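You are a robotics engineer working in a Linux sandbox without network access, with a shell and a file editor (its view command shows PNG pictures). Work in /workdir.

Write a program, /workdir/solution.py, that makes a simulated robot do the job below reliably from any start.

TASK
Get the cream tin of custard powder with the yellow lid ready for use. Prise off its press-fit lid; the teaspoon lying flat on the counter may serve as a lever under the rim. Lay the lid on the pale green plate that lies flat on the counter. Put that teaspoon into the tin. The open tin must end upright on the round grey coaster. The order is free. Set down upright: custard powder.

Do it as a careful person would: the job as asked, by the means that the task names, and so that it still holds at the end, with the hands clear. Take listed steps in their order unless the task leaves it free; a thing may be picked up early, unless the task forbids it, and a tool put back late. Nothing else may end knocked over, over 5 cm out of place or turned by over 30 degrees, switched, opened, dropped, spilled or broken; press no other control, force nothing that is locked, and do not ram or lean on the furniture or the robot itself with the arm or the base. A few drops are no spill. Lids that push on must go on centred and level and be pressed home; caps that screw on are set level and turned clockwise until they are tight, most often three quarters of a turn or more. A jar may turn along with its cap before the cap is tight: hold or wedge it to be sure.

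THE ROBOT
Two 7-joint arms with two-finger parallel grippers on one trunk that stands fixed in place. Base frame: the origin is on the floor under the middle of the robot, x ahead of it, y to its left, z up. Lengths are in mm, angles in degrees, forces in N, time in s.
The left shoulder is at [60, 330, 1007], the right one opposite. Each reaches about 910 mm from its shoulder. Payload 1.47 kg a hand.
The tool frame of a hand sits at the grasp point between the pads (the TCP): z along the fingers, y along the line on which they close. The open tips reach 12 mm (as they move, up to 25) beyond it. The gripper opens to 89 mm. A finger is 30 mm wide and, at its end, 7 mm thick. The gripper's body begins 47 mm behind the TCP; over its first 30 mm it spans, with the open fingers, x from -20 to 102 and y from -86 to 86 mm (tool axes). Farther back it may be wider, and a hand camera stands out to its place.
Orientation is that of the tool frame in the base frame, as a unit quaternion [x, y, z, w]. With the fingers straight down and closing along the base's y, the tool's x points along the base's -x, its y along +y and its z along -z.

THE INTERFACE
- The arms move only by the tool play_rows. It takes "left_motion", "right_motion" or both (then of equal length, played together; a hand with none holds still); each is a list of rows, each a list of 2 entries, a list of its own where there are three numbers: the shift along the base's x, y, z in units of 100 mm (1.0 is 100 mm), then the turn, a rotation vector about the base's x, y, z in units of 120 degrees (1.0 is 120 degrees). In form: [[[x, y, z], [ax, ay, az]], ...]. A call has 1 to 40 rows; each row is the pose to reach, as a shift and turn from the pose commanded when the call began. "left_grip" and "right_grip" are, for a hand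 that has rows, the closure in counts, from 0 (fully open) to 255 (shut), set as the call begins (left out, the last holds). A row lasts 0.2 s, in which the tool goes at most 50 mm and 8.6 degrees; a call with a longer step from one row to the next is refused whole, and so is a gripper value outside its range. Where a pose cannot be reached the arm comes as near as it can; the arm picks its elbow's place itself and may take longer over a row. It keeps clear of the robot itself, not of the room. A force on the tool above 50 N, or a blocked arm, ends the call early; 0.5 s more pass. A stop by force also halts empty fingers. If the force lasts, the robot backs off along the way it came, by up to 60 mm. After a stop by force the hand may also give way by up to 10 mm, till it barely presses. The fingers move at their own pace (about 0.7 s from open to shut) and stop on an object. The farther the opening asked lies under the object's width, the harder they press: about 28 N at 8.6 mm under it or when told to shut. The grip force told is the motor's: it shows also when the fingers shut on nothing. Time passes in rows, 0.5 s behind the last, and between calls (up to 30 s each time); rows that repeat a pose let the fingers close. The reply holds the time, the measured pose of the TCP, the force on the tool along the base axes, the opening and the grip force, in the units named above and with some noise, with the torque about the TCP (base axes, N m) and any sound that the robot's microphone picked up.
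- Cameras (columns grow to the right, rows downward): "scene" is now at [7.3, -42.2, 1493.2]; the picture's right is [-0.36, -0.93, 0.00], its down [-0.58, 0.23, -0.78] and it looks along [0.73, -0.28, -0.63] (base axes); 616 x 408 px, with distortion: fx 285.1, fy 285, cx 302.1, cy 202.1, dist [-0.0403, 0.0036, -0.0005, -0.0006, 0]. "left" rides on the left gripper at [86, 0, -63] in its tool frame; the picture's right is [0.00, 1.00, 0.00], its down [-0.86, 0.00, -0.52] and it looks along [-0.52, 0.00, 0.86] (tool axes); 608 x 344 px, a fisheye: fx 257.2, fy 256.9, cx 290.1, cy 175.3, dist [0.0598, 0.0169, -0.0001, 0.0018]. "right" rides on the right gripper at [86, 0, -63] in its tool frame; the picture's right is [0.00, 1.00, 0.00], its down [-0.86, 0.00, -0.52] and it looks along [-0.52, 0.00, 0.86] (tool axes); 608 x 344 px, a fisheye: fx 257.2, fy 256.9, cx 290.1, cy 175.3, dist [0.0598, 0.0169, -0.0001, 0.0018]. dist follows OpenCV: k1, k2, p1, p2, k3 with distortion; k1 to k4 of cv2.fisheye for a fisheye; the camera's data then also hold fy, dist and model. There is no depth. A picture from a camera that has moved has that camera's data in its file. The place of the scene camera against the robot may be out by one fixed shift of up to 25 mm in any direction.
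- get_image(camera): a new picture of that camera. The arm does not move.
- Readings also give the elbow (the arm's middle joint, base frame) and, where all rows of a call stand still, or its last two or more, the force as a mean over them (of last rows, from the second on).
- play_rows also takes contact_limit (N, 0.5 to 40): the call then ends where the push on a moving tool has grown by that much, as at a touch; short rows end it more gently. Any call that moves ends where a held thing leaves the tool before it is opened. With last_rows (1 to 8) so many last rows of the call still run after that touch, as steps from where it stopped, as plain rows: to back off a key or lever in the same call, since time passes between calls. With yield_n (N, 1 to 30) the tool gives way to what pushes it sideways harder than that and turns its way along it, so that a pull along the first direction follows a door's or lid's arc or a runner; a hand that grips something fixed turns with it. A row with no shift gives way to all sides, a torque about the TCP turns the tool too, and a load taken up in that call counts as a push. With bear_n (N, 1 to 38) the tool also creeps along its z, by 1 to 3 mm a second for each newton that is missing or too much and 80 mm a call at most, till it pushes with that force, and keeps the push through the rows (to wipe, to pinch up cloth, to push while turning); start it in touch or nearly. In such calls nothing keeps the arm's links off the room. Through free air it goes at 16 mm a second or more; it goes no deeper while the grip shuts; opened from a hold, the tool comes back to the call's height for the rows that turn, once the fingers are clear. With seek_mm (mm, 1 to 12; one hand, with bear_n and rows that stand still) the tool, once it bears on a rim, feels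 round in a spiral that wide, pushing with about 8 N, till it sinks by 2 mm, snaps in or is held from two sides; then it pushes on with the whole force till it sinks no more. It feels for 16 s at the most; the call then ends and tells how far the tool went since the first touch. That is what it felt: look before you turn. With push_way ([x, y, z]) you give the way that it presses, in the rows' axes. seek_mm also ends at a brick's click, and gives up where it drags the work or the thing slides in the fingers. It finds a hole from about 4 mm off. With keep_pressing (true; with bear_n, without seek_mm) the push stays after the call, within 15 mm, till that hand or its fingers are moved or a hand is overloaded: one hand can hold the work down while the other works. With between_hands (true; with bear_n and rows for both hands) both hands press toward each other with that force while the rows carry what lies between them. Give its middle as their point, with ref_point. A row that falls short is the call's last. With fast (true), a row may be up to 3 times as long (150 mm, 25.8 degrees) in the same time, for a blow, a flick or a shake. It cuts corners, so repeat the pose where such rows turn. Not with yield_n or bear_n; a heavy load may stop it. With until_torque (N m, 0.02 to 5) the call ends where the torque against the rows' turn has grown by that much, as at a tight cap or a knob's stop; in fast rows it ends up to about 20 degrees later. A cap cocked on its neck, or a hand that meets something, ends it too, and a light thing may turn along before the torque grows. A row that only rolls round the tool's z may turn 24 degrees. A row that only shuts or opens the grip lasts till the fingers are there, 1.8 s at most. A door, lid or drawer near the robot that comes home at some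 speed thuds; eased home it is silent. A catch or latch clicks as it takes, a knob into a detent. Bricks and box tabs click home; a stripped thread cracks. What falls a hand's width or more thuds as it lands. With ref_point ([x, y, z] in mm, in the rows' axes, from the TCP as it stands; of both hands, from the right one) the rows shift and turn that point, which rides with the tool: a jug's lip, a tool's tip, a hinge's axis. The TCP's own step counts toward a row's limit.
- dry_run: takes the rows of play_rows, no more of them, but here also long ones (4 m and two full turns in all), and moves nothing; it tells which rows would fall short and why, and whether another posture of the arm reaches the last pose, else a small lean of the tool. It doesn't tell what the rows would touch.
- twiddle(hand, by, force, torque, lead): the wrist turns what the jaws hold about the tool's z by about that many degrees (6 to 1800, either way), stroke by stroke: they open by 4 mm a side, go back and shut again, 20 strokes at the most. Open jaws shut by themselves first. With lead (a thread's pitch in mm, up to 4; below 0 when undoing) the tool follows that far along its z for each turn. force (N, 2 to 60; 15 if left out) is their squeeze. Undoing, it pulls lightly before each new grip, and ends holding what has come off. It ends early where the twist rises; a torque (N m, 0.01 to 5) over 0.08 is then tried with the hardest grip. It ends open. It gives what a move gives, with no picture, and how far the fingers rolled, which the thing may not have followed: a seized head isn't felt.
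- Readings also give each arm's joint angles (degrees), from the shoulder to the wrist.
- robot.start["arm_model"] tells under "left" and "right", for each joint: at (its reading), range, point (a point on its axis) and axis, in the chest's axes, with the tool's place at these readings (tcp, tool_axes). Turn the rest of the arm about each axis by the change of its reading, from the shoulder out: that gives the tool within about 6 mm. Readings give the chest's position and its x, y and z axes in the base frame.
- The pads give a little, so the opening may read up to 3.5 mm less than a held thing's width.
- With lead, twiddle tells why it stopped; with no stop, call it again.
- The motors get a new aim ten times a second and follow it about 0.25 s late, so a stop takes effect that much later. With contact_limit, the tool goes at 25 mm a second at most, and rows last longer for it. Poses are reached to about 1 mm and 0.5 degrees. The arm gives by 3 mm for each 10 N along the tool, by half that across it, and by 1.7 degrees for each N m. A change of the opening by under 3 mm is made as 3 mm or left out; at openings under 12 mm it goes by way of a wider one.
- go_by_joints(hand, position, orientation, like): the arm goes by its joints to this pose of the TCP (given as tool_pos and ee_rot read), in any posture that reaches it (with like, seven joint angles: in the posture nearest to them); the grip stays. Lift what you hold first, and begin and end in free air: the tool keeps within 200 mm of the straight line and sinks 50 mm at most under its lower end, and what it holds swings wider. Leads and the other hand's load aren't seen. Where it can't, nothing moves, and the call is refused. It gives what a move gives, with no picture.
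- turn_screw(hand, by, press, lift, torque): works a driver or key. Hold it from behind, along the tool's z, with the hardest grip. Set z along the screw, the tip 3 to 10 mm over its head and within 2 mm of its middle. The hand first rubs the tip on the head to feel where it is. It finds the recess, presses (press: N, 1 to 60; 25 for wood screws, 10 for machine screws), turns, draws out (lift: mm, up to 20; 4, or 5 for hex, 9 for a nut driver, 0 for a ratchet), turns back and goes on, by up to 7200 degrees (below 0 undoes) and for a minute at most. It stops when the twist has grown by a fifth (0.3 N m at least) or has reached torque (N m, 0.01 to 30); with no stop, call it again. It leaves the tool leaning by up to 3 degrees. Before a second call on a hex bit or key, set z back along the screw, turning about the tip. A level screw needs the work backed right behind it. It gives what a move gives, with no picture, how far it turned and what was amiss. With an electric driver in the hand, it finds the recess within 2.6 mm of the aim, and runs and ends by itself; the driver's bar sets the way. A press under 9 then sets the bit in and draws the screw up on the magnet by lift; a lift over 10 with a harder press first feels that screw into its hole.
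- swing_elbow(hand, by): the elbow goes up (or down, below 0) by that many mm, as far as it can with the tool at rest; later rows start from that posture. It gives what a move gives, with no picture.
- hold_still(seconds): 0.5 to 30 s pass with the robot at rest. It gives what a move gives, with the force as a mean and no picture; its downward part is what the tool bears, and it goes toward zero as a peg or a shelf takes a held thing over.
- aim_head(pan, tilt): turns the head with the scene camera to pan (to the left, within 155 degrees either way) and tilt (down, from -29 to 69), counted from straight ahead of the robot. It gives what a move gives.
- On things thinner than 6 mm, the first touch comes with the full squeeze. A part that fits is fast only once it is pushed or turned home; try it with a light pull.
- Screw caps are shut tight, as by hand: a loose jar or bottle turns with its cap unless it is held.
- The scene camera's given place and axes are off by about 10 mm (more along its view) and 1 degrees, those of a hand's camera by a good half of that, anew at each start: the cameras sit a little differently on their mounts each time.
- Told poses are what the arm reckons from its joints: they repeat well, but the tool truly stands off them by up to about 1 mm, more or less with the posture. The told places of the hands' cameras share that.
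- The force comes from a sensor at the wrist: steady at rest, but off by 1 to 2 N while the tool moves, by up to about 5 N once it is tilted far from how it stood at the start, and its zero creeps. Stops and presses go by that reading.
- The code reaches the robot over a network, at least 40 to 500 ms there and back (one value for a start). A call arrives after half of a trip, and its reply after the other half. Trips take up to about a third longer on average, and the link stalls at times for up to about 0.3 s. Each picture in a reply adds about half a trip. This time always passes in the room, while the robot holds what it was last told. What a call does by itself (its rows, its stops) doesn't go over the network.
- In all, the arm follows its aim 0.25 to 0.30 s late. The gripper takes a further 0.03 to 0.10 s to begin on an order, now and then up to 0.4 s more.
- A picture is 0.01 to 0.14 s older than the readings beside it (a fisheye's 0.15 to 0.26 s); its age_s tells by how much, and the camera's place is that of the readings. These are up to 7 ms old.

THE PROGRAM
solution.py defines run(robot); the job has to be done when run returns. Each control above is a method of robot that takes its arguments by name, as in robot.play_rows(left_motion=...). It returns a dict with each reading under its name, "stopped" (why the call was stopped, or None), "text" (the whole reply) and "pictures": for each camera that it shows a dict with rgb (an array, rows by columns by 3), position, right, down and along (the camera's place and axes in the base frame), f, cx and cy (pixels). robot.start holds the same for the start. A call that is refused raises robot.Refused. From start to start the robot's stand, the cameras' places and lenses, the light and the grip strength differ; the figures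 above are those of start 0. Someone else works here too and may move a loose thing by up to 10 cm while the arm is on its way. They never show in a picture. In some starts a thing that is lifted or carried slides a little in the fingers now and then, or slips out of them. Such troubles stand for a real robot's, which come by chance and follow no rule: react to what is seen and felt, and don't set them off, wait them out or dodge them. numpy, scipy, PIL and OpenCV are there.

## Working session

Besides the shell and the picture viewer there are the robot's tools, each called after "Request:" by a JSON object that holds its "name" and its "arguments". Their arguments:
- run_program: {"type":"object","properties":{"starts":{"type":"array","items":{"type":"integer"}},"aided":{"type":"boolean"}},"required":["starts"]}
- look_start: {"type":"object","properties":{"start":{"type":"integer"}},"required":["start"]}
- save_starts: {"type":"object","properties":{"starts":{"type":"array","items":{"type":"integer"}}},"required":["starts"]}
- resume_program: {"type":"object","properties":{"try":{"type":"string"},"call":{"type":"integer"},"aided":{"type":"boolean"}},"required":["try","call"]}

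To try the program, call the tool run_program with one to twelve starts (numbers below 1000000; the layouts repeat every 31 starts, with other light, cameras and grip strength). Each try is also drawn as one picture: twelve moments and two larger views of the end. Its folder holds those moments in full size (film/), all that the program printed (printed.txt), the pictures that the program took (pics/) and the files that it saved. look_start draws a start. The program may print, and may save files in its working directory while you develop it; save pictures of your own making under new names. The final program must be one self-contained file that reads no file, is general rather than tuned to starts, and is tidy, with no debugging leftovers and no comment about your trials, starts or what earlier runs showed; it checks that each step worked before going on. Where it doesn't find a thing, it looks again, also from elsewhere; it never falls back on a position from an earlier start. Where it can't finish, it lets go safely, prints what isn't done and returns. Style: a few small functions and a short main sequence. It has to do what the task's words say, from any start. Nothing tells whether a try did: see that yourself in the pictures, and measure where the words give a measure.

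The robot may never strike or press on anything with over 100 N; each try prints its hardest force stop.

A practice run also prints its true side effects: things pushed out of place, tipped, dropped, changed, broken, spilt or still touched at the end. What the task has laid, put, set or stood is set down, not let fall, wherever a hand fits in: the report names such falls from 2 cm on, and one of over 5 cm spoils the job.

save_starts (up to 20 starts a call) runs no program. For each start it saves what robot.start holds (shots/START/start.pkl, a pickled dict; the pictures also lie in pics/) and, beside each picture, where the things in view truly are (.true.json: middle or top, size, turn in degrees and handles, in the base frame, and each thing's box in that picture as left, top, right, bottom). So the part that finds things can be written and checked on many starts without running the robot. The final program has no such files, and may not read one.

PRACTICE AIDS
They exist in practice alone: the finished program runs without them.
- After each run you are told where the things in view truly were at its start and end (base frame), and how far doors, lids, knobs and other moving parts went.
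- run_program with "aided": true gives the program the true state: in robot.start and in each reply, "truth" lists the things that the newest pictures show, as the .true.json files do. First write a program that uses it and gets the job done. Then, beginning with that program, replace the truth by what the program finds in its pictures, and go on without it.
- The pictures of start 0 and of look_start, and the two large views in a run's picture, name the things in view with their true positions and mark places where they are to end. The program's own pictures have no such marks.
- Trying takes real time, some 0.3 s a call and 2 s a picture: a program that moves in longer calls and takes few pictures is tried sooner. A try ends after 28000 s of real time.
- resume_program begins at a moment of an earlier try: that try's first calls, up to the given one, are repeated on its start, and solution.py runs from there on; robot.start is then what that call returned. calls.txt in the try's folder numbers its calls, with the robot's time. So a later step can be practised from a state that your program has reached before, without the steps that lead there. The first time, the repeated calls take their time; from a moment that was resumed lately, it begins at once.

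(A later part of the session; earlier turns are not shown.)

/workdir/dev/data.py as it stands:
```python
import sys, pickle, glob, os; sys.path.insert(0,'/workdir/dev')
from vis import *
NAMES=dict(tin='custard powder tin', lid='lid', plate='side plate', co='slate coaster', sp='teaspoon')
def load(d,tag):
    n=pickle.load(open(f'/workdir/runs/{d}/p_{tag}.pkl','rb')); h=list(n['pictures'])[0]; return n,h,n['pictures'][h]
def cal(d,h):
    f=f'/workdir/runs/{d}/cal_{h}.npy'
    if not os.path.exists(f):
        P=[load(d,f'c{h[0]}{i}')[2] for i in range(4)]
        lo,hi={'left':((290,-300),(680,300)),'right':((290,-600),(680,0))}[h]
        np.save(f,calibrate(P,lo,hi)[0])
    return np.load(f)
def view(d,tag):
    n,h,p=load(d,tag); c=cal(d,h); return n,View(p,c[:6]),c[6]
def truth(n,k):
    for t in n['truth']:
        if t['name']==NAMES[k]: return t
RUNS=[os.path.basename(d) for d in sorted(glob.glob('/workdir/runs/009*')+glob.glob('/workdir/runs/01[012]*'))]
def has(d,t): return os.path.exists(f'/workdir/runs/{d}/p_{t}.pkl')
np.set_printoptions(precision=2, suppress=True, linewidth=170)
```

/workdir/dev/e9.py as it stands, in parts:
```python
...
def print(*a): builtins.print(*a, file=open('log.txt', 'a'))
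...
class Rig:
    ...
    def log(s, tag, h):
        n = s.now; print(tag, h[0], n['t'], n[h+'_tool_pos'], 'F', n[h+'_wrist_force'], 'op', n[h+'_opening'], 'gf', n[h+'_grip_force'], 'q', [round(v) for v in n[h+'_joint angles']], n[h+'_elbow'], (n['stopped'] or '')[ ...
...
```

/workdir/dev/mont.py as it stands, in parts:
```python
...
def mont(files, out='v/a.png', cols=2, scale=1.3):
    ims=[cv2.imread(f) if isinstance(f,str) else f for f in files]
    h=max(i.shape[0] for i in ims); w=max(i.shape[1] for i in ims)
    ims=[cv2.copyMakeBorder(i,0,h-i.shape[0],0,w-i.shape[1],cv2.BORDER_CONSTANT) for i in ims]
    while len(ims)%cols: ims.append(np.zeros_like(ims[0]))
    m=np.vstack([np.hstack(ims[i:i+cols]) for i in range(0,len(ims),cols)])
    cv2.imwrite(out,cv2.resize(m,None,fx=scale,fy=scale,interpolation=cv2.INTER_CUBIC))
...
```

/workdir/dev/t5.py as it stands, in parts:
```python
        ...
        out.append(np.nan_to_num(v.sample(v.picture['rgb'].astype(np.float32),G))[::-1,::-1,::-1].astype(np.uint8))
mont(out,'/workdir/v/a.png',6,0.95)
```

```bash
cd /workdir; python3 - <<'E'
import pickle,glob
s=set()
for f in glob.glob('runs/01[12]*/p_*.pkl'):
    s.add(pickle.load(open(f,'rb'))['stopped'])
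for x in s: print(repr(x))
E
grep -h "left the tool" -r runs/00[678]*/printed.txt runs/00[678]*/calls.txt | head -3 | cut -c1-260
cat > dev/main.py <<'E'
"""Open the custard tin, lay its lid on the plate, stand it on the coaster and put the teaspoon in.

Lengths are in mm, angles in degrees. A hand's attitude is a yaw (the way its camera side faces)
and a tilt (how far its fingers lean from straight down toward that side). Heights in the
constants count from the counter, whose own height is measured with the hand cameras.
"""
from collections import namedtuple

import cv2
import numpy as np
from scipy.optimize import least_squares, minimize
from scipy.spatial.transform import Rotation

UP = np.array([0.0, 0.0, 1.0])
WORK_AREA = (300, -620), (700, 320)     # corners of the part of the counter that is searched
USUAL_WORKTOP = 914                     # first guess for the measurement of the counter's height
FULL_OPENING = 88.7
CAMERA_TILT, CAMERA_AHEAD = 31, 41      # at this tilt a hand's camera looks straight down, so far ahead
LOOK_HEIGHT = 205
LID_WIDTH, TIN_WIDTH, HANDLE_WIDTH = 85.5, 77.2, 10.4
ATTEMPTS = 7

Build = namedtuple("Build", "shoulder lowest_yaw look_yaws lookouts survey rest rest_joints")
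BUILDS = {
    "left": Build((60, 330), 140, (270, 330), (30, 200, -150), ((180, 0), (270, 55), (360, 0), (360, 35)),
                  (400, 200, 270), (15, -20, -5, 115, 35, 75, -75)),
    "right": Build((60, -330), -165, (0, -90), (-300, -470, -120), ((180, 0), (90, 35), (0, 0), (-90, 35)),
                   (380, -380, 0), (10, -25, -10, 115, 0, 55, 5)),
}
SIDE_GRIP_JOINTS = (-8, -10, 0, 142, 92, 85, -130)      # elbow high, so the forearm clears the counter


class Trouble(Exception):
    """A step did not go as it should."""


# ---------------------------------------------------------------------------------- what to look for

def circle(radius):
    return radius * np.exp(2j * np.pi * np.arange(48) / 48)


def spoon_outline():
    along = np.linspace(-64, 26, 13)
    bowl = np.exp(1j * np.linspace(-2.4, -0.15, 9))
    half = np.r_[-67.5 - 2j, along - 1j * np.interp(along, [-55, 20], [5, 3.2]), 49.5 + 18 * bowl.real + 12j * bowl.imag]
    return np.r_[half, half[::-1].conj()]


# An outline is a ring of complex numbers, seen at one of the heights. A match counts from the score "sure".
Thing = namedtuple("Thing", "name shade heights outline sure")
LID = Thing("lid", "yellow", (128, 21), circle(39), 0.5)
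PLATE = Thing("plate", "grey", (16,), circle(89), 0.35)
COASTER = Thing("coaster", "slate", (5,), circle(45), 0.3)
MOUTH = Thing("open tin", "bare metal", (129,), circle(39), 0.5)
SPOON = Thing("teaspoon", "dark metal", (4,), spoon_outline(), 0.36)


# ---------------------------------------------------------------------------------- pictures

class View:
    """One picture of a hand's fisheye camera; mount is the camera's error in place and in turn."""
    ANGLES = np.linspace(0, 1.45, 600)

    def __init__(self, picture, mount):
        axes = np.c_[picture["right"], picture["down"], picture["along"]]
        self.rgb = picture["rgb"]
        self.place = picture["position"] + axes @ mount[:3]
        self.axes = axes @ Rotation.from_rotvec(mount[3:], degrees=True).as_matrix()
        self.focal = np.array([picture["f"], picture["fy"]])
        self.centre = np.array([picture["cx"], picture["cy"]])
        self.radii = self.ANGLES * np.polyval([*picture["dist"][::-1], 1], self.ANGLES ** 2)

    def pixels(self, points):
        local = (points - self.place) @ self.axes
        off_axis = np.maximum(np.linalg.norm(local[..., :2], axis=-1), 1e-6)
        radius = np.interp(np.arctan2(off_axis, local[..., 2]), self.ANGLES, self.radii)
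        return local[..., :2] * (radius / off_axis)[..., None] * self.focal + self.centre

    def points(self, pixels, z):
        flat = (pixels - self.centre) / self.focal
        radius = np.maximum(np.linalg.norm(flat, axis=-1), 1e-6)
        angle = np.interp(radius, self.radii, self.ANGLES)
        rays = np.c_[flat * (np.sin(angle) / radius)[:, None], np.cos(angle)] @ self.axes.T
        return self.place + rays * ((z - self.place[2]) / rays[:, 2])[:, None]

    def sample(self, image, points):
        at = self.pixels(points).astype(np.float32)
        return cv2.remap(image, at[..., 0], at[..., 1], cv2.INTER_LINEAR, borderValue=(np.nan,) * 4)


def grid(low, high, z, step):
    x, y = np.meshgrid(np.arange(low[0], high[0], step), np.arange(low[1], high[1], step), indexing="ij")
    return np.dstack([x, y, np.full(x.shape, float(z))])


def ramp(x, zero, one):
    return np.clip((x - zero) / (one - zero), 0, 1)


def speckle(view, plane):
    """The fine pattern of the counter, as seen from straight above."""
    flat = view.sample(np.log(view.rgb.astype(np.float32).mean(2) + 10), plane)
    known = np.isfinite(flat)
    flat = np.where(known, flat, np.nanmean(flat))
    return np.where(known, cv2.GaussianBlur(flat, (0, 0), 1) - cv2.GaussianBlur(flat, (0, 0), 4), 0)


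def common_spots(one, two, plane, reach, half=12):
    """The pixels at which two views show the same bits of the counter."""
    def summit(v):
        return 0.5 * (v[0] - v[2]) / min(v[0] - 2 * v[1] + v[2], -1e-9)

    a, b = speckle(one, plane), speckle(two, plane)
    step, wide, pairs = plane[1, 0, 0] - plane[0, 0, 0], half + reach, []
    for i in range(wide, a.shape[0] - wide, half + 4):
        for j in range(wide, a.shape[1] - wide, half + 4):
            patch = a[i - half:i + half + 1, j - half:j + half + 1]
            fit = cv2.matchTemplate(b[i - wide:i + wide + 1, j - wide:j + wide + 1], patch, cv2.TM_CCOEFF_NORMED)
            k, m = np.unravel_index(fit.argmax(), fit.shape)
            if patch.all() and fit[k, m] > 0.7 and 0 < min(k, m) and max(k, m) < 2 * reach:
                shift = k - reach + summit(fit[k - 1:k + 2, m]), m - reach + summit(fit[k, m - 1:m + 2]), 0
                pairs.append((plane[i, j], plane[i, j] + step * np.array(shift)))
    pairs = np.reshape(pairs, (-1, 2, 3))
    return one.pixels(pairs[:, 0]), two.pixels(pairs[:, 1])


def calibrate(pictures, middle):
    """The camera's mounting error and the counter's height that make the pictures agree."""
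    def misfit(v):
        views = [View(picture, v[:6]) for picture in pictures]
        gaps = [views[i].points(a, v[6]) - views[j].points(b, v[6]) for i, j, a, b in spots]
        return np.r_[np.concatenate(gaps)[:, :2].ravel(), v[:3] / 30, v[3:6] / 3]

    guess = np.r_[np.zeros(6), USUAL_WORKTOP]
    for reach in (22, 8, 4):
        views = [View(picture, guess[:6]) for picture in pictures]
        plane = grid(middle - (170, 300), middle + (240, 300), guess[6], 1.5)
        spots = [(i, j, *common_spots(views[i], views[j], plane, reach)) for j in range(len(views)) for i in range(j)]
        if sum(len(pair[2]) for pair in spots) < 20:
            raise Trouble("the counter is not seen well enough")
        for loss, scale in (("soft_l1", 1.0), ("cauchy", 0.4)):
            guess = least_squares(misfit, guess, loss=loss, f_scale=scale).x
    return guess[:6], guess[6]


def shade_map(view, shade, counter):
    """How well each pixel fits a shade (0 to 1), judged against the counter's own colour."""
    logs = np.log(cv2.GaussianBlur(view.rgb.astype(np.float32), (0, 0), 0.7) + 12)
    tones = np.dstack([logs[..., 0] - logs[..., 1], logs[..., 1] - logs[..., 2], logs.mean(2)])
    below = view.sample(tones, grid(view.place[:2] - 160, view.place[:2] + 160, counter, 5)).reshape(-1, 3)
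    below = below[np.isfinite(below[:, 0])]
    warm = below[:, 0] >= np.percentile(below[:, 0], 40)
    red, yellow, light = np.moveaxis(tones - np.median(below[warm], axis=0), 2, 0)
    if shade == "yellow":
        return ramp(yellow, 0.12, 0.4) * ramp(red, 0.3, 0.2)
    if shade == "grey":
        return ramp(red, -0.03, -0.11)
    if shade == "slate":
        return ramp(red, -0.04, -0.11) * ramp(yellow, -0.04, -0.12) * ramp(light, 0.45, 0.2)
    metal = np.maximum(ramp(light, -0.6, -1.0), ramp(red, 0.15, 0.3))
    if shade == "bare metal":
        return np.maximum(metal, ramp(red + yellow, -0.06, -0.18))
    glare = tones[..., 2] - np.log(cv2.medianBlur(view.rgb, 91).astype(np.float32) + 12).mean(2)
    return np.max([metal, ramp(glare, -0.4, -0.9), ramp(red + yellow, -0.06, -0.16) * ramp(glare, 0.2, -0.05)], axis=0)


def agreement(thing, inside, outside):
    """Score of an outline, from the shade just inside and its lack just outside each of its points."""
    if thing is not SPOON:
        return np.mean(inside * outside, axis=0)
    across = inside * outside * outside[::-1]
    bowl = thing.outline.real > 30
    return np.sqrt(across[bowl].mean(axis=0) * across[~bowl].mean(axis=0))


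def match(view, shade, thing, z, step=2.0, rim=60):
    """The best fit of a thing's outline at the height z, as its score and (x, y, z, yaw)."""
    outward = -1j * (np.roll(thing.outline, -1) - np.roll(thing.outline, 1))
    outward /= np.abs(outward)
    margin = 3 if thing is SPOON else 4
    plane = grid(np.maximum(WORK_AREA[0], view.place[:2] - 280), np.minimum(WORK_AREA[1], view.place[:2] + 280), z, step)
    flat = np.pad(view.sample(shade, plane), rim, constant_values=np.nan)
    shaded, unshaded = np.nan_to_num(flat), np.nan_to_num(1 - flat)

    def shifted(image, offsets):
        corners = np.round(np.c_[offsets.real, offsets.imag] / step).astype(int) + rim
        return np.array([image[i:i + plane.shape[0], j:j + plane.shape[1]] for i, j in corners])

    def rough(yaw):
        inner, outer = (np.exp(1j * np.radians(yaw)) * (thing.outline + side * margin * outward) for side in (-1, 1))
        votes = agreement(thing, shifted(shaded, inner), shifted(unshaded, outer))
        return votes.max(), *plane.reshape(-1, 3)[votes.argmax(), :2], yaw, 0

    def misfit(v):
        x, y, yaw, swell = v
        probes = thing.outline[:, None] + outward[:, None] * (swell + margin * np.array([-1, -0.6, -0.25, 1, 0.6, 0.25]))
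        probes = x + 1j * y + np.exp(1j * np.radians(yaw)) * probes
        seen = view.sample(shade, np.dstack([probes.real, probes.imag, np.full(probes.shape, z)]))
        return 0.01 * swell ** 2 - agreement(thing, np.nan_to_num(seen[:, :3]), np.nan_to_num(1 - seen[:, 3:])).mean()

    guesses = sorted(rough(yaw) for yaw in (range(0, 360, 5) if thing is SPOON else [0]))[-4:]
    fits = [minimize(misfit, guess[1:], method="Nelder-Mead",
                     options={"initial_simplex": guess[1:] + 1.5 * np.eye(5, 4), "xatol": 0.05}) for guess in guesses]
    best = min(fits, key=lambda fit: fit.fun)
    return -best.fun, np.r_[best.x[:2], z, best.x[2]]


def spot(view, thing, counter):
    shade = shade_map(view, thing.shade, counter)
    return max((match(view, shade, thing, counter + height) for height in thing.heights), key=lambda fit: fit[0])
E
cat > dev/t9.py <<'E'
import sys; sys.path.insert(0,'/workdir/dev')
from data import load, cal, truth, has, RUNS, np
import main as M, cv2, time
from multiprocessing import Pool
cv2.setNumThreads(1)
K=dict(plate=M.PLATE,co=M.COASTER,lid=M.LID,tin=M.MOUTH,sp=M.SPOON)
def one(a):
    k,d,tag=a; n,h,p=load(d,tag); c=cal(d,h); t=truth(n,k)
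    s,x=M.spot(M.View(p,c[:6]),K[k],c[6])
    return np.linalg.norm(x[:2]-t['centre'][:2]) if t else 999,s
def test(k,tags,runs=RUNS):
    for tag in tags:
        with Pool(2) as p: R=np.array(p.map(one,[(k,d,tag) for d in runs if has(d,tag)])).reshape(-1,2)
        ok=R[:,0]<15
        f=lambda A:'%d: err %.1f sc %.2f-%.2f'%(len(A),A[:,0].max(),A[:,1].min(),A[:,1].max()) if len(A) else '-'
        print(k,tag,'| hit',f(R[ok]),'| miss',f(R[~ok]))
good=[r for r in RUNS if not r.startswith('011')]; new=RUNS[-2:]
if __name__=='__main__':
    test('sp',['cr0','cr1','cr2','cr3','oco','s0_0','s1_0','s2_0','send','l9','oplate'])
    test('plate',['cl0','cl3','l6','l9','l6a','oplate','oco','cr2'],good)
    test('co',['cr0','cr3','r8','l9','cl0','oco','wc0','wc1','wc2','wc3','wc4','omouth','omouth2','send2','l5'],good)
    test('lid',['l0','l1','otin','cl3','l9','oco','omouth'],good)
    test('tin',['omouth','omouth2','send','send2','wc4','l5','oco','cr2','oplate','s0_0'],new)
E
cd dev; time python3 t9.py
```

```text
None
lift r t 90.4 [449.3, -188.0, 993.9] F [0.2, -0.4, -0.5] T [0.01, 0.02, -0.04] op 0.0 gf 22.0 q [-74.8, -75.6, 72.3, 110.9, 35.6, 92.9, 75.6] stop stopped in row 6 (right hand): the held thing left the tool; the commanded pose is now the measured one
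lift r t 174.2 [450.0, -190.4, 960.4] F [0.3, -0.2, 0.0] T [0.02, 0.03, -0.01] op 0.0 gf 21.1 q [-73, -57, 70, 124, 52, 86, 68] : the held thing left the tool; 
sp cr0 | hit 14: err 7.6 sc 0.27-0.44 | miss -
sp cr1 | hit 11: err 7.3 sc 0.25-0.57 | miss 3: err 189.6 sc 0.23-0.39
sp cr2 | hit 14: err 5.3 sc 0.29-0.48 | miss -
sp cr3 | hit 14: err 5.1 sc 0.25-0.50 | miss -
sp oco | hit 3: err 5.9 sc 0.29-0.29 | miss 1: err 99.1 sc 0.25-0.25
sp s0_0 | hit 14: err 5.0 sc 0.32-0.51 | miss -
sp s1_0 | hit 14: err 13.6 sc 0.34-0.60 | miss -
sp s2_0 | hit 4: err 3.0 sc 0.48-0.53 | miss -
sp send | hit 2: err 6.0 sc 0.17-0.31 | miss 2: err 172.1 sc 0.22-0.25
sp l9 | hit - | miss 14: err 382.0 sc 0.24-0.30
sp oplate | hit - | miss 4: err 554.2 sc 0.21-0.33
plate cl0 | hit 12: err 3.8 sc 0.66-0.80 | miss -
plate cl3 | hit 12: err 3.3 sc 0.46-0.85 | miss -
plate l6 | hit 12: err 1.4 sc 0.50-0.61 | miss -
plate l9 | hit 12: err 1.8 sc 0.73-0.84 | miss -
plate l6a | hit 2: err 1.2 sc 0.55-0.57 | miss -
plate oplate | hit 2: err 1.0 sc 0.83-0.85 | miss -
plate oco | hit - | miss 2: err 480.8 sc 0.17-0.19
plate cr2 | hit - | miss 12: err 541.9 sc 0.16-0.20
co cr0 | hit 12: err 6.8 sc 0.71-0.86 | miss -
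co cr3 | hit 12: err 7.6 sc 0.79-0.89 | miss -
co r8 | hit 12: err 7.9 sc 0.41-0.50 | miss -
co l9 | hit - | miss 12: err 493.7 sc 0.23-0.34
co cl0 | hit - | miss 12: err 655.4 sc 0.24-0.32
co oco | hit 2: err 3.2 sc 0.89-0.89 | miss -
co wc0 | hit 2: err 2.3 sc 0.62-0.79 | miss -
co wc1 | hit 2: err 3.2 sc 0.58-0.74 | miss -
co wc2 | hit 2: err 6.5 sc 0.37-0.43 | miss -
co wc3 | hit 2: err 3.4 sc 0.35-0.42 | miss -
co wc4 | hit 2: err 1.8 sc 0.39-0.44 | miss -
co omouth | hit 1: err 12.5 sc 0.37-0.37 | miss 1: err 18.1 sc 0.34-0.34
co omouth2 | hit 2: err 3.1 sc 0.42-0.51 | miss -
co send2 | hit 2: err 2.0 sc 0.45-0.52 | miss -
co l5 | hit - | miss 12: err 598.2 sc 0.10-0.30
lid l0 | hit 2: err 1.0 sc 0.94-0.94 | miss -
lid l1 | hit 12: err 2.0 sc 0.78-0.87 | miss -
lid otin | hit 2: err 1.1 sc 0.94-0.94 | miss -
lid cl3 | hit 12: err 11.4 sc 0.56-0.80 | miss -
lid l9 | hit 12: err 2.7 sc 0.62-0.90 | miss -
lid oco | hit - | miss 2: err 27.6 sc 0.30-0.31
lid omouth | hit - | miss 2: err 700.2 sc 0.01-0.02
tin omouth | hit 2: err 1.8 sc 0.72-0.74 | miss -
tin omouth2 | hit 2: err 5.0 sc 0.54-0.59 | miss -
tin send | hit 2: err 1.8 sc 0.71-0.72 | miss -
tin send2 | hit 2: err 5.8 sc 0.50-0.51 | miss -
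tin wc4 | hit 2: err 2.1 sc 0.53-0.72 | miss -
tin l5 | hit 2: err 12.5 sc 0.30-0.31 | miss -
tin oco | hit - | miss 2: err 206.7 sc 0.27-0.34
tin cr2 | hit - | miss 2: err 150.5 sc 0.28-0.30
tin oplate | hit - | miss 2: err 199.8 sc 0.27-0.27
tin s0_0 | hit - | miss 2: err 163.6 sc 0.47-0.58
real	0m32.597s
user	0m40.183s
sys	0m18.061s
```

```bash
cd /workdir/dev; cat > t6.py <<'E'
from t9 import *; from mont import mont
def f(a):
    d,tag=a; n,h,p=load(d,tag); c=cal(d,h); t=truth(n,'sp'); s,x=M.spot(M.View(p,c[:6]),M.SPOON,c[6])
    return (np.linalg.norm(x[:2]-t['centre'][:2]) if t else 999),s,d,tag,x
with Pool(2) as p: res=p.map(f,[(d,t) for d in RUNS for t in ('s0_0','s1_0','s2_0','l9','oplate','cr1') if has(d,t)])
hits=sorted([r for r in res if r[0]<15 and r[3][0]=='s'],key=lambda r:r[1]-r[0]*.01)[:3]; miss=sorted([r for r in res if r[0]>15],key=lambda r:-r[1])[:3]
a=[];b=[]
for ok,s,d,tag,x in hits+miss:
    n,h,p=load(d,tag); c=cal(d,h); v=M.View(p,c[:6]); G=M.grid(x[:2]-84,x[:2]+84,x[2],0.6)
    im=np.nan_to_num(v.sample(v.rgb.astype(np.float32),G))[...,::-1].astype(np.uint8).copy()
    m=cv2.cvtColor((np.nan_to_num(v.sample(M.shade_map(v,M.SPOON.shade,c[6]).astype(np.float32),G))*255).astype(np.uint8),cv2.COLOR_GRAY2BGR)
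    for q in M.SPOON.outline*np.exp(1j*np.radians(x[3])): cv2.circle(m,(int((q.imag+84)/.6),int((q.real+84)/.6)),1,(0,0,255),-1)
    cv2.putText(im,f'{d} {tag} {s:.2f}',(2,12),0,.45,(0,255,0)); a.append(im); b.append(m)
mont(a+b,'/workdir/v/a.png',6,0.95)
E
python3 t6.py && echo ok
```

```text
ok
```

View /workdir/v/a.png

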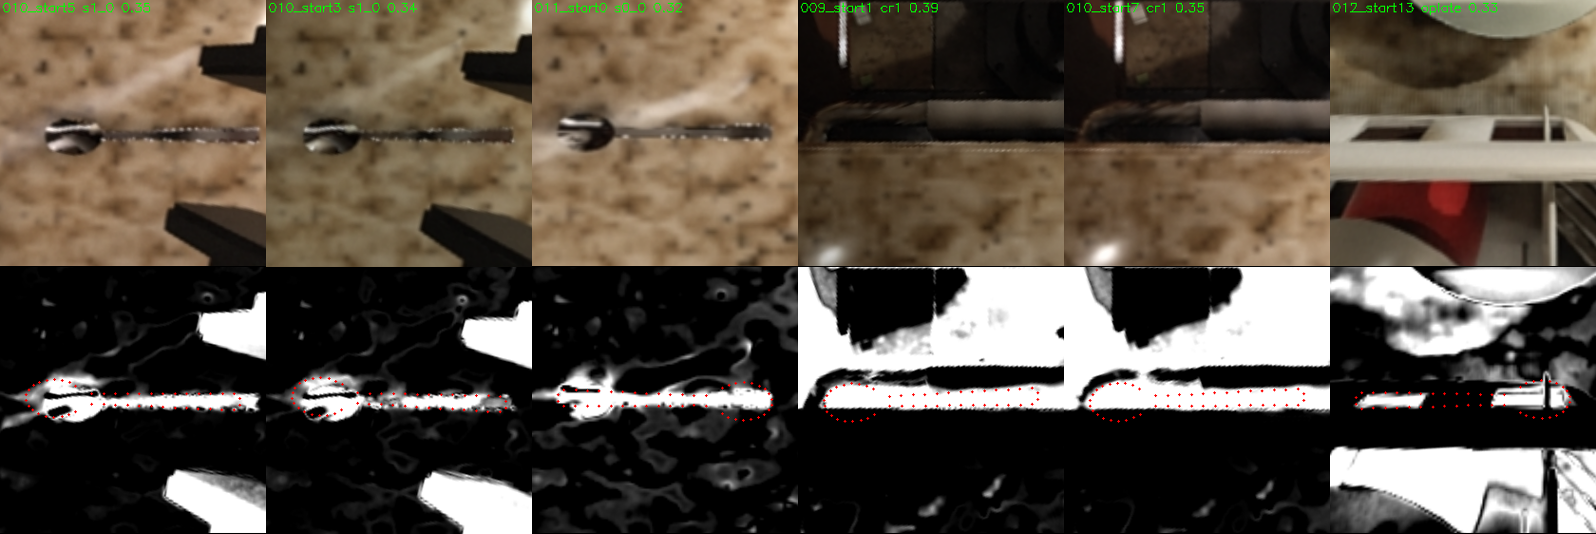

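```bash
cd /workdir/dev; cat > t10.py <<'E'
from t9 import *
from main import ramp, grid, WORK_AREA
from scipy.optimize import minimize
def maps(view,counter,al=1.0,be=3.0,lo=0.2,hi=0.7,op=3):
    rgb=cv2.morphologyEx(view.rgb,cv2.MORPH_OPEN,np.ones((op,op))) if op else view.rgb
    logs=np.log(cv2.GaussianBlur(rgb.astype(np.float32),(0,0),0.7)+12)
    tones=np.dstack([logs[...,0]-logs[...,1],logs[...,1]-logs[...,2],logs.mean(2)])
    below=view.sample(tones,grid(view.place[:2]-160,view.place[:2]+160,counter,5)).reshape(-1,3); below=below[np.isfinite(below[:,0])]
    red,yellow,light=np.moveaxis(tones-np.median(below[below[:,0]>=np.percentile(below[:,0],40)],axis=0),2,0)
    glare=tones[...,2]-np.log(cv2.medianBlur(rgb,91).astype(np.float32)+12).mean(2)
    return np.max([ramp(-al*glare-be*(red+yellow),lo,hi),ramp(light,-0.7,-1.1),ramp(red,.15,.3)],axis=0)
def parts(z,near=3,far=14):
    x,y=z.real,np.abs(z.imag)
    handle=np.maximum(y-np.interp(x,[-55,20],[5,3.2]),np.abs(x+17)-50.5)
    bowl=(np.hypot((x-49.5)/18,y/12)-1)*13
    out=np.minimum(handle,bowl); band=ramp(out,near-1,near+1)*ramp(out,far+1,far-1)
    P=[ramp(handle,0.5,-1.5),ramp(bowl,0.5,-1.5),band*(z.imag>0),band*(z.imag<=0)]
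    return [(p/p.sum()).astype(np.float32) for p in P]
def combine(h,b,l,r): return np.sqrt(np.maximum(h*b,0))*((1-l)*(1-r))**1.5
def match(view,shade,z,step=2.,near=3,far=14):
    plane=grid(np.maximum(WORK_AREA[0],view.place[:2]-280)-80,np.minimum(WORK_AREA[1],view.place[:2]+280)+80,z,step)
    flat=np.nan_to_num(view.sample(shade,plane),nan=0.5)
    a=np.arange(-84,85,step); Z=a[:,None]+1j*a
    G=[]
    for yaw in range(0,360,6):
        v=combine(*[cv2.filter2D(flat,-1,p) for p in parts(Z*np.exp(-1j*np.radians(yaw)),near,far)])[40:-40,40:-40]
        G.append((v.max(),*plane[40:-40,40:-40].reshape(-1,3)[v.argmax(),:2],yaw))
    Z=np.arange(-84,84.1,1.)[:,None]+1j*np.arange(-28,28.1,1.); P=parts(Z,near,far)
    def misfit(v):
        q=v[0]+1j*v[1]+np.exp(1j*np.radians(v[2]))*Z
        s=np.nan_to_num(view.sample(shade,np.dstack([q.real,q.imag,np.full(q.shape,z)])),nan=0.5)
        return -combine(*[(s*p).sum() for p in P])
    g=max(G)[1:]; f=minimize(misfit,g,method='Nelder-Mead',options={'initial_simplex':g+2*np.eye(4,3),'xatol':0.1})
    flip=max(x[0] for x in G if abs((x[3]-g[2]+180)%360-180)>90)
    return -f.fun,f.x,max(G)[0]-flip
TAGS=dict(over=('s0_0','s1_0','s2_0'),neg=('l9','oplate','send','l0','l6a'),obl=('cr0','cr1','cr2','cr3','oco','omouth2'))
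S=[(g,d,t) for g in TAGS for d in RUNS for t in TAGS[g] if has(d,t)]
def one(a):
    (g,d,tag),k,m=a; n,h,p=load(d,tag); c=cal(d,h); t=truth(n,'sp'); v=M.View(p,c[:6])
    s,x,fl=match(v,maps(v,c[6],**k),c[6]+4,**m)
    return s,(np.linalg.norm(x[:2]-t['centre'][:2]) if t else 999),(abs((x[2]-t['yaw']+180)%360-180) if t else 999),fl
def ev(m={},**k):
    with Pool(2) as p: R=np.array(p.map(one,[(s,k,m) for s in S]))
    print(k,m); G=np.array([s[0] for s in S]); ok=(R[:,1]<15)&(R[:,2]<20)
    for g in TAGS:
        for sg,sel in (('+',ok),('-',~ok)):
            r=R[(G==g)&sel]
            if len(r): print('  ',g+sg,len(r),np.percentile(r[:,0],[0,15,50,100]),*(('err',np.percentile(r[:,1],[50,100]),'yaw %.1f flip %.2f'%(r[:,2].max(),r[:,3].min())) if sg=='+' else ()))
    print('   worst',[S[i][1:] for i in np.argsort(-R[:,0]*~ok)[:3]])
if __name__=='__main__':
    ev(); ev(al=1.5,be=3,lo=0.3,hi=0.9); ev(op=5)
E
time python3 t10.py
```

```text
{} {}
   over+ 32 [0.55 0.67 0.75 0.91] err [2.2  5.11] yaw 1.6 flip 0.21
   neg- 26 [0.24 0.27 0.31 0.57]
   obl+ 61 [0.31 0.54 0.65 0.95] err [ 2.41 11.11] yaw 3.4 flip 0.05
   obl- 3 [0.32 0.32 0.33 0.36]
   worst [('011_start11', 'send'), ('012_start12', 'oplate'), ('011_start0', 'oplate')]
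{'al': 1.5, 'be': 3, 'lo': 0.3, 'hi': 0.9} {}
   over+ 32 [0.81 0.83 0.87 0.91] err [2.17 4.58] yaw 1.3 flip 0.28
   neg- 26 [0.23 0.32 0.4  0.56]
   obl+ 61 [0.3  0.55 0.72 0.96] err [ 3.42 11.37] yaw 4.4 flip 0.03
   obl- 3 [0.29 0.29 0.29 0.31]
   worst [('011_start0', 'oplate'), ('011_start0', 'l9'), ('012_start12', 'oplate')]
{'op': 5} {}
   over+ 32 [0.56 0.67 0.76 0.9 ] err [2.21 5.25] yaw 1.7 flip 0.19
   neg- 26 [0.23 0.26 0.3  0.54]
   obl+ 61 [0.32 0.53 0.66 0.94] err [ 2.31 10.81] yaw 1.8 flip 0.05
   obl- 3 [0.31 0.32 0.33 0.36]
   worst [('011_start11', 'send'), ('012_start12', 'oplate'), ('011_start0', 'oplate')]
real	2m57.368s
user	5m34.300s
sys	0m2.013s
```

```bash
cd /workdir/dev; cat > t11.py <<'E'
from t9 import *; from mont import mont; import t10
out=[]
for d,tag,k in (('012_start12','s0_0','tin'),('012_start13','s0_0','tin'),('011_start0','oplate','sp'),('011_start0','l9','sp'),('012_start12','l9','co'),('012_start12','l5','co')):
    n,h,p=load(d,tag); c=cal(d,h); v=M.View(p,c[:6]); im=v.rgb[...,::-1].copy()
    if k=='sp': s,x,_=t10.match(v,t10.maps(v,c[6],1.5,3,.3,.9),c[6]+4); x=np.r_[x[:2],c[6]+4,x[2]]
    else: s,x=M.spot(v,K[k],c[6])
    q=x[0]+1j*x[1]+K[k].outline*np.exp(1j*np.radians(x[3]))
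    for u in v.pixels(np.c_[q.real,q.imag,np.full(len(q),x[2])]): cv2.circle(im,tuple(u.round().astype(int)),1,(0,255,0),-1)
    cv2.putText(im,f'{k} {s:.2f} {x.round()}',(2,14),0,.5,(0,255,0)); out.append(im)
mont(out,'/workdir/v/a.png',3,0.8)
E
python3 t11.py && echo ok
```

```text
ok
```

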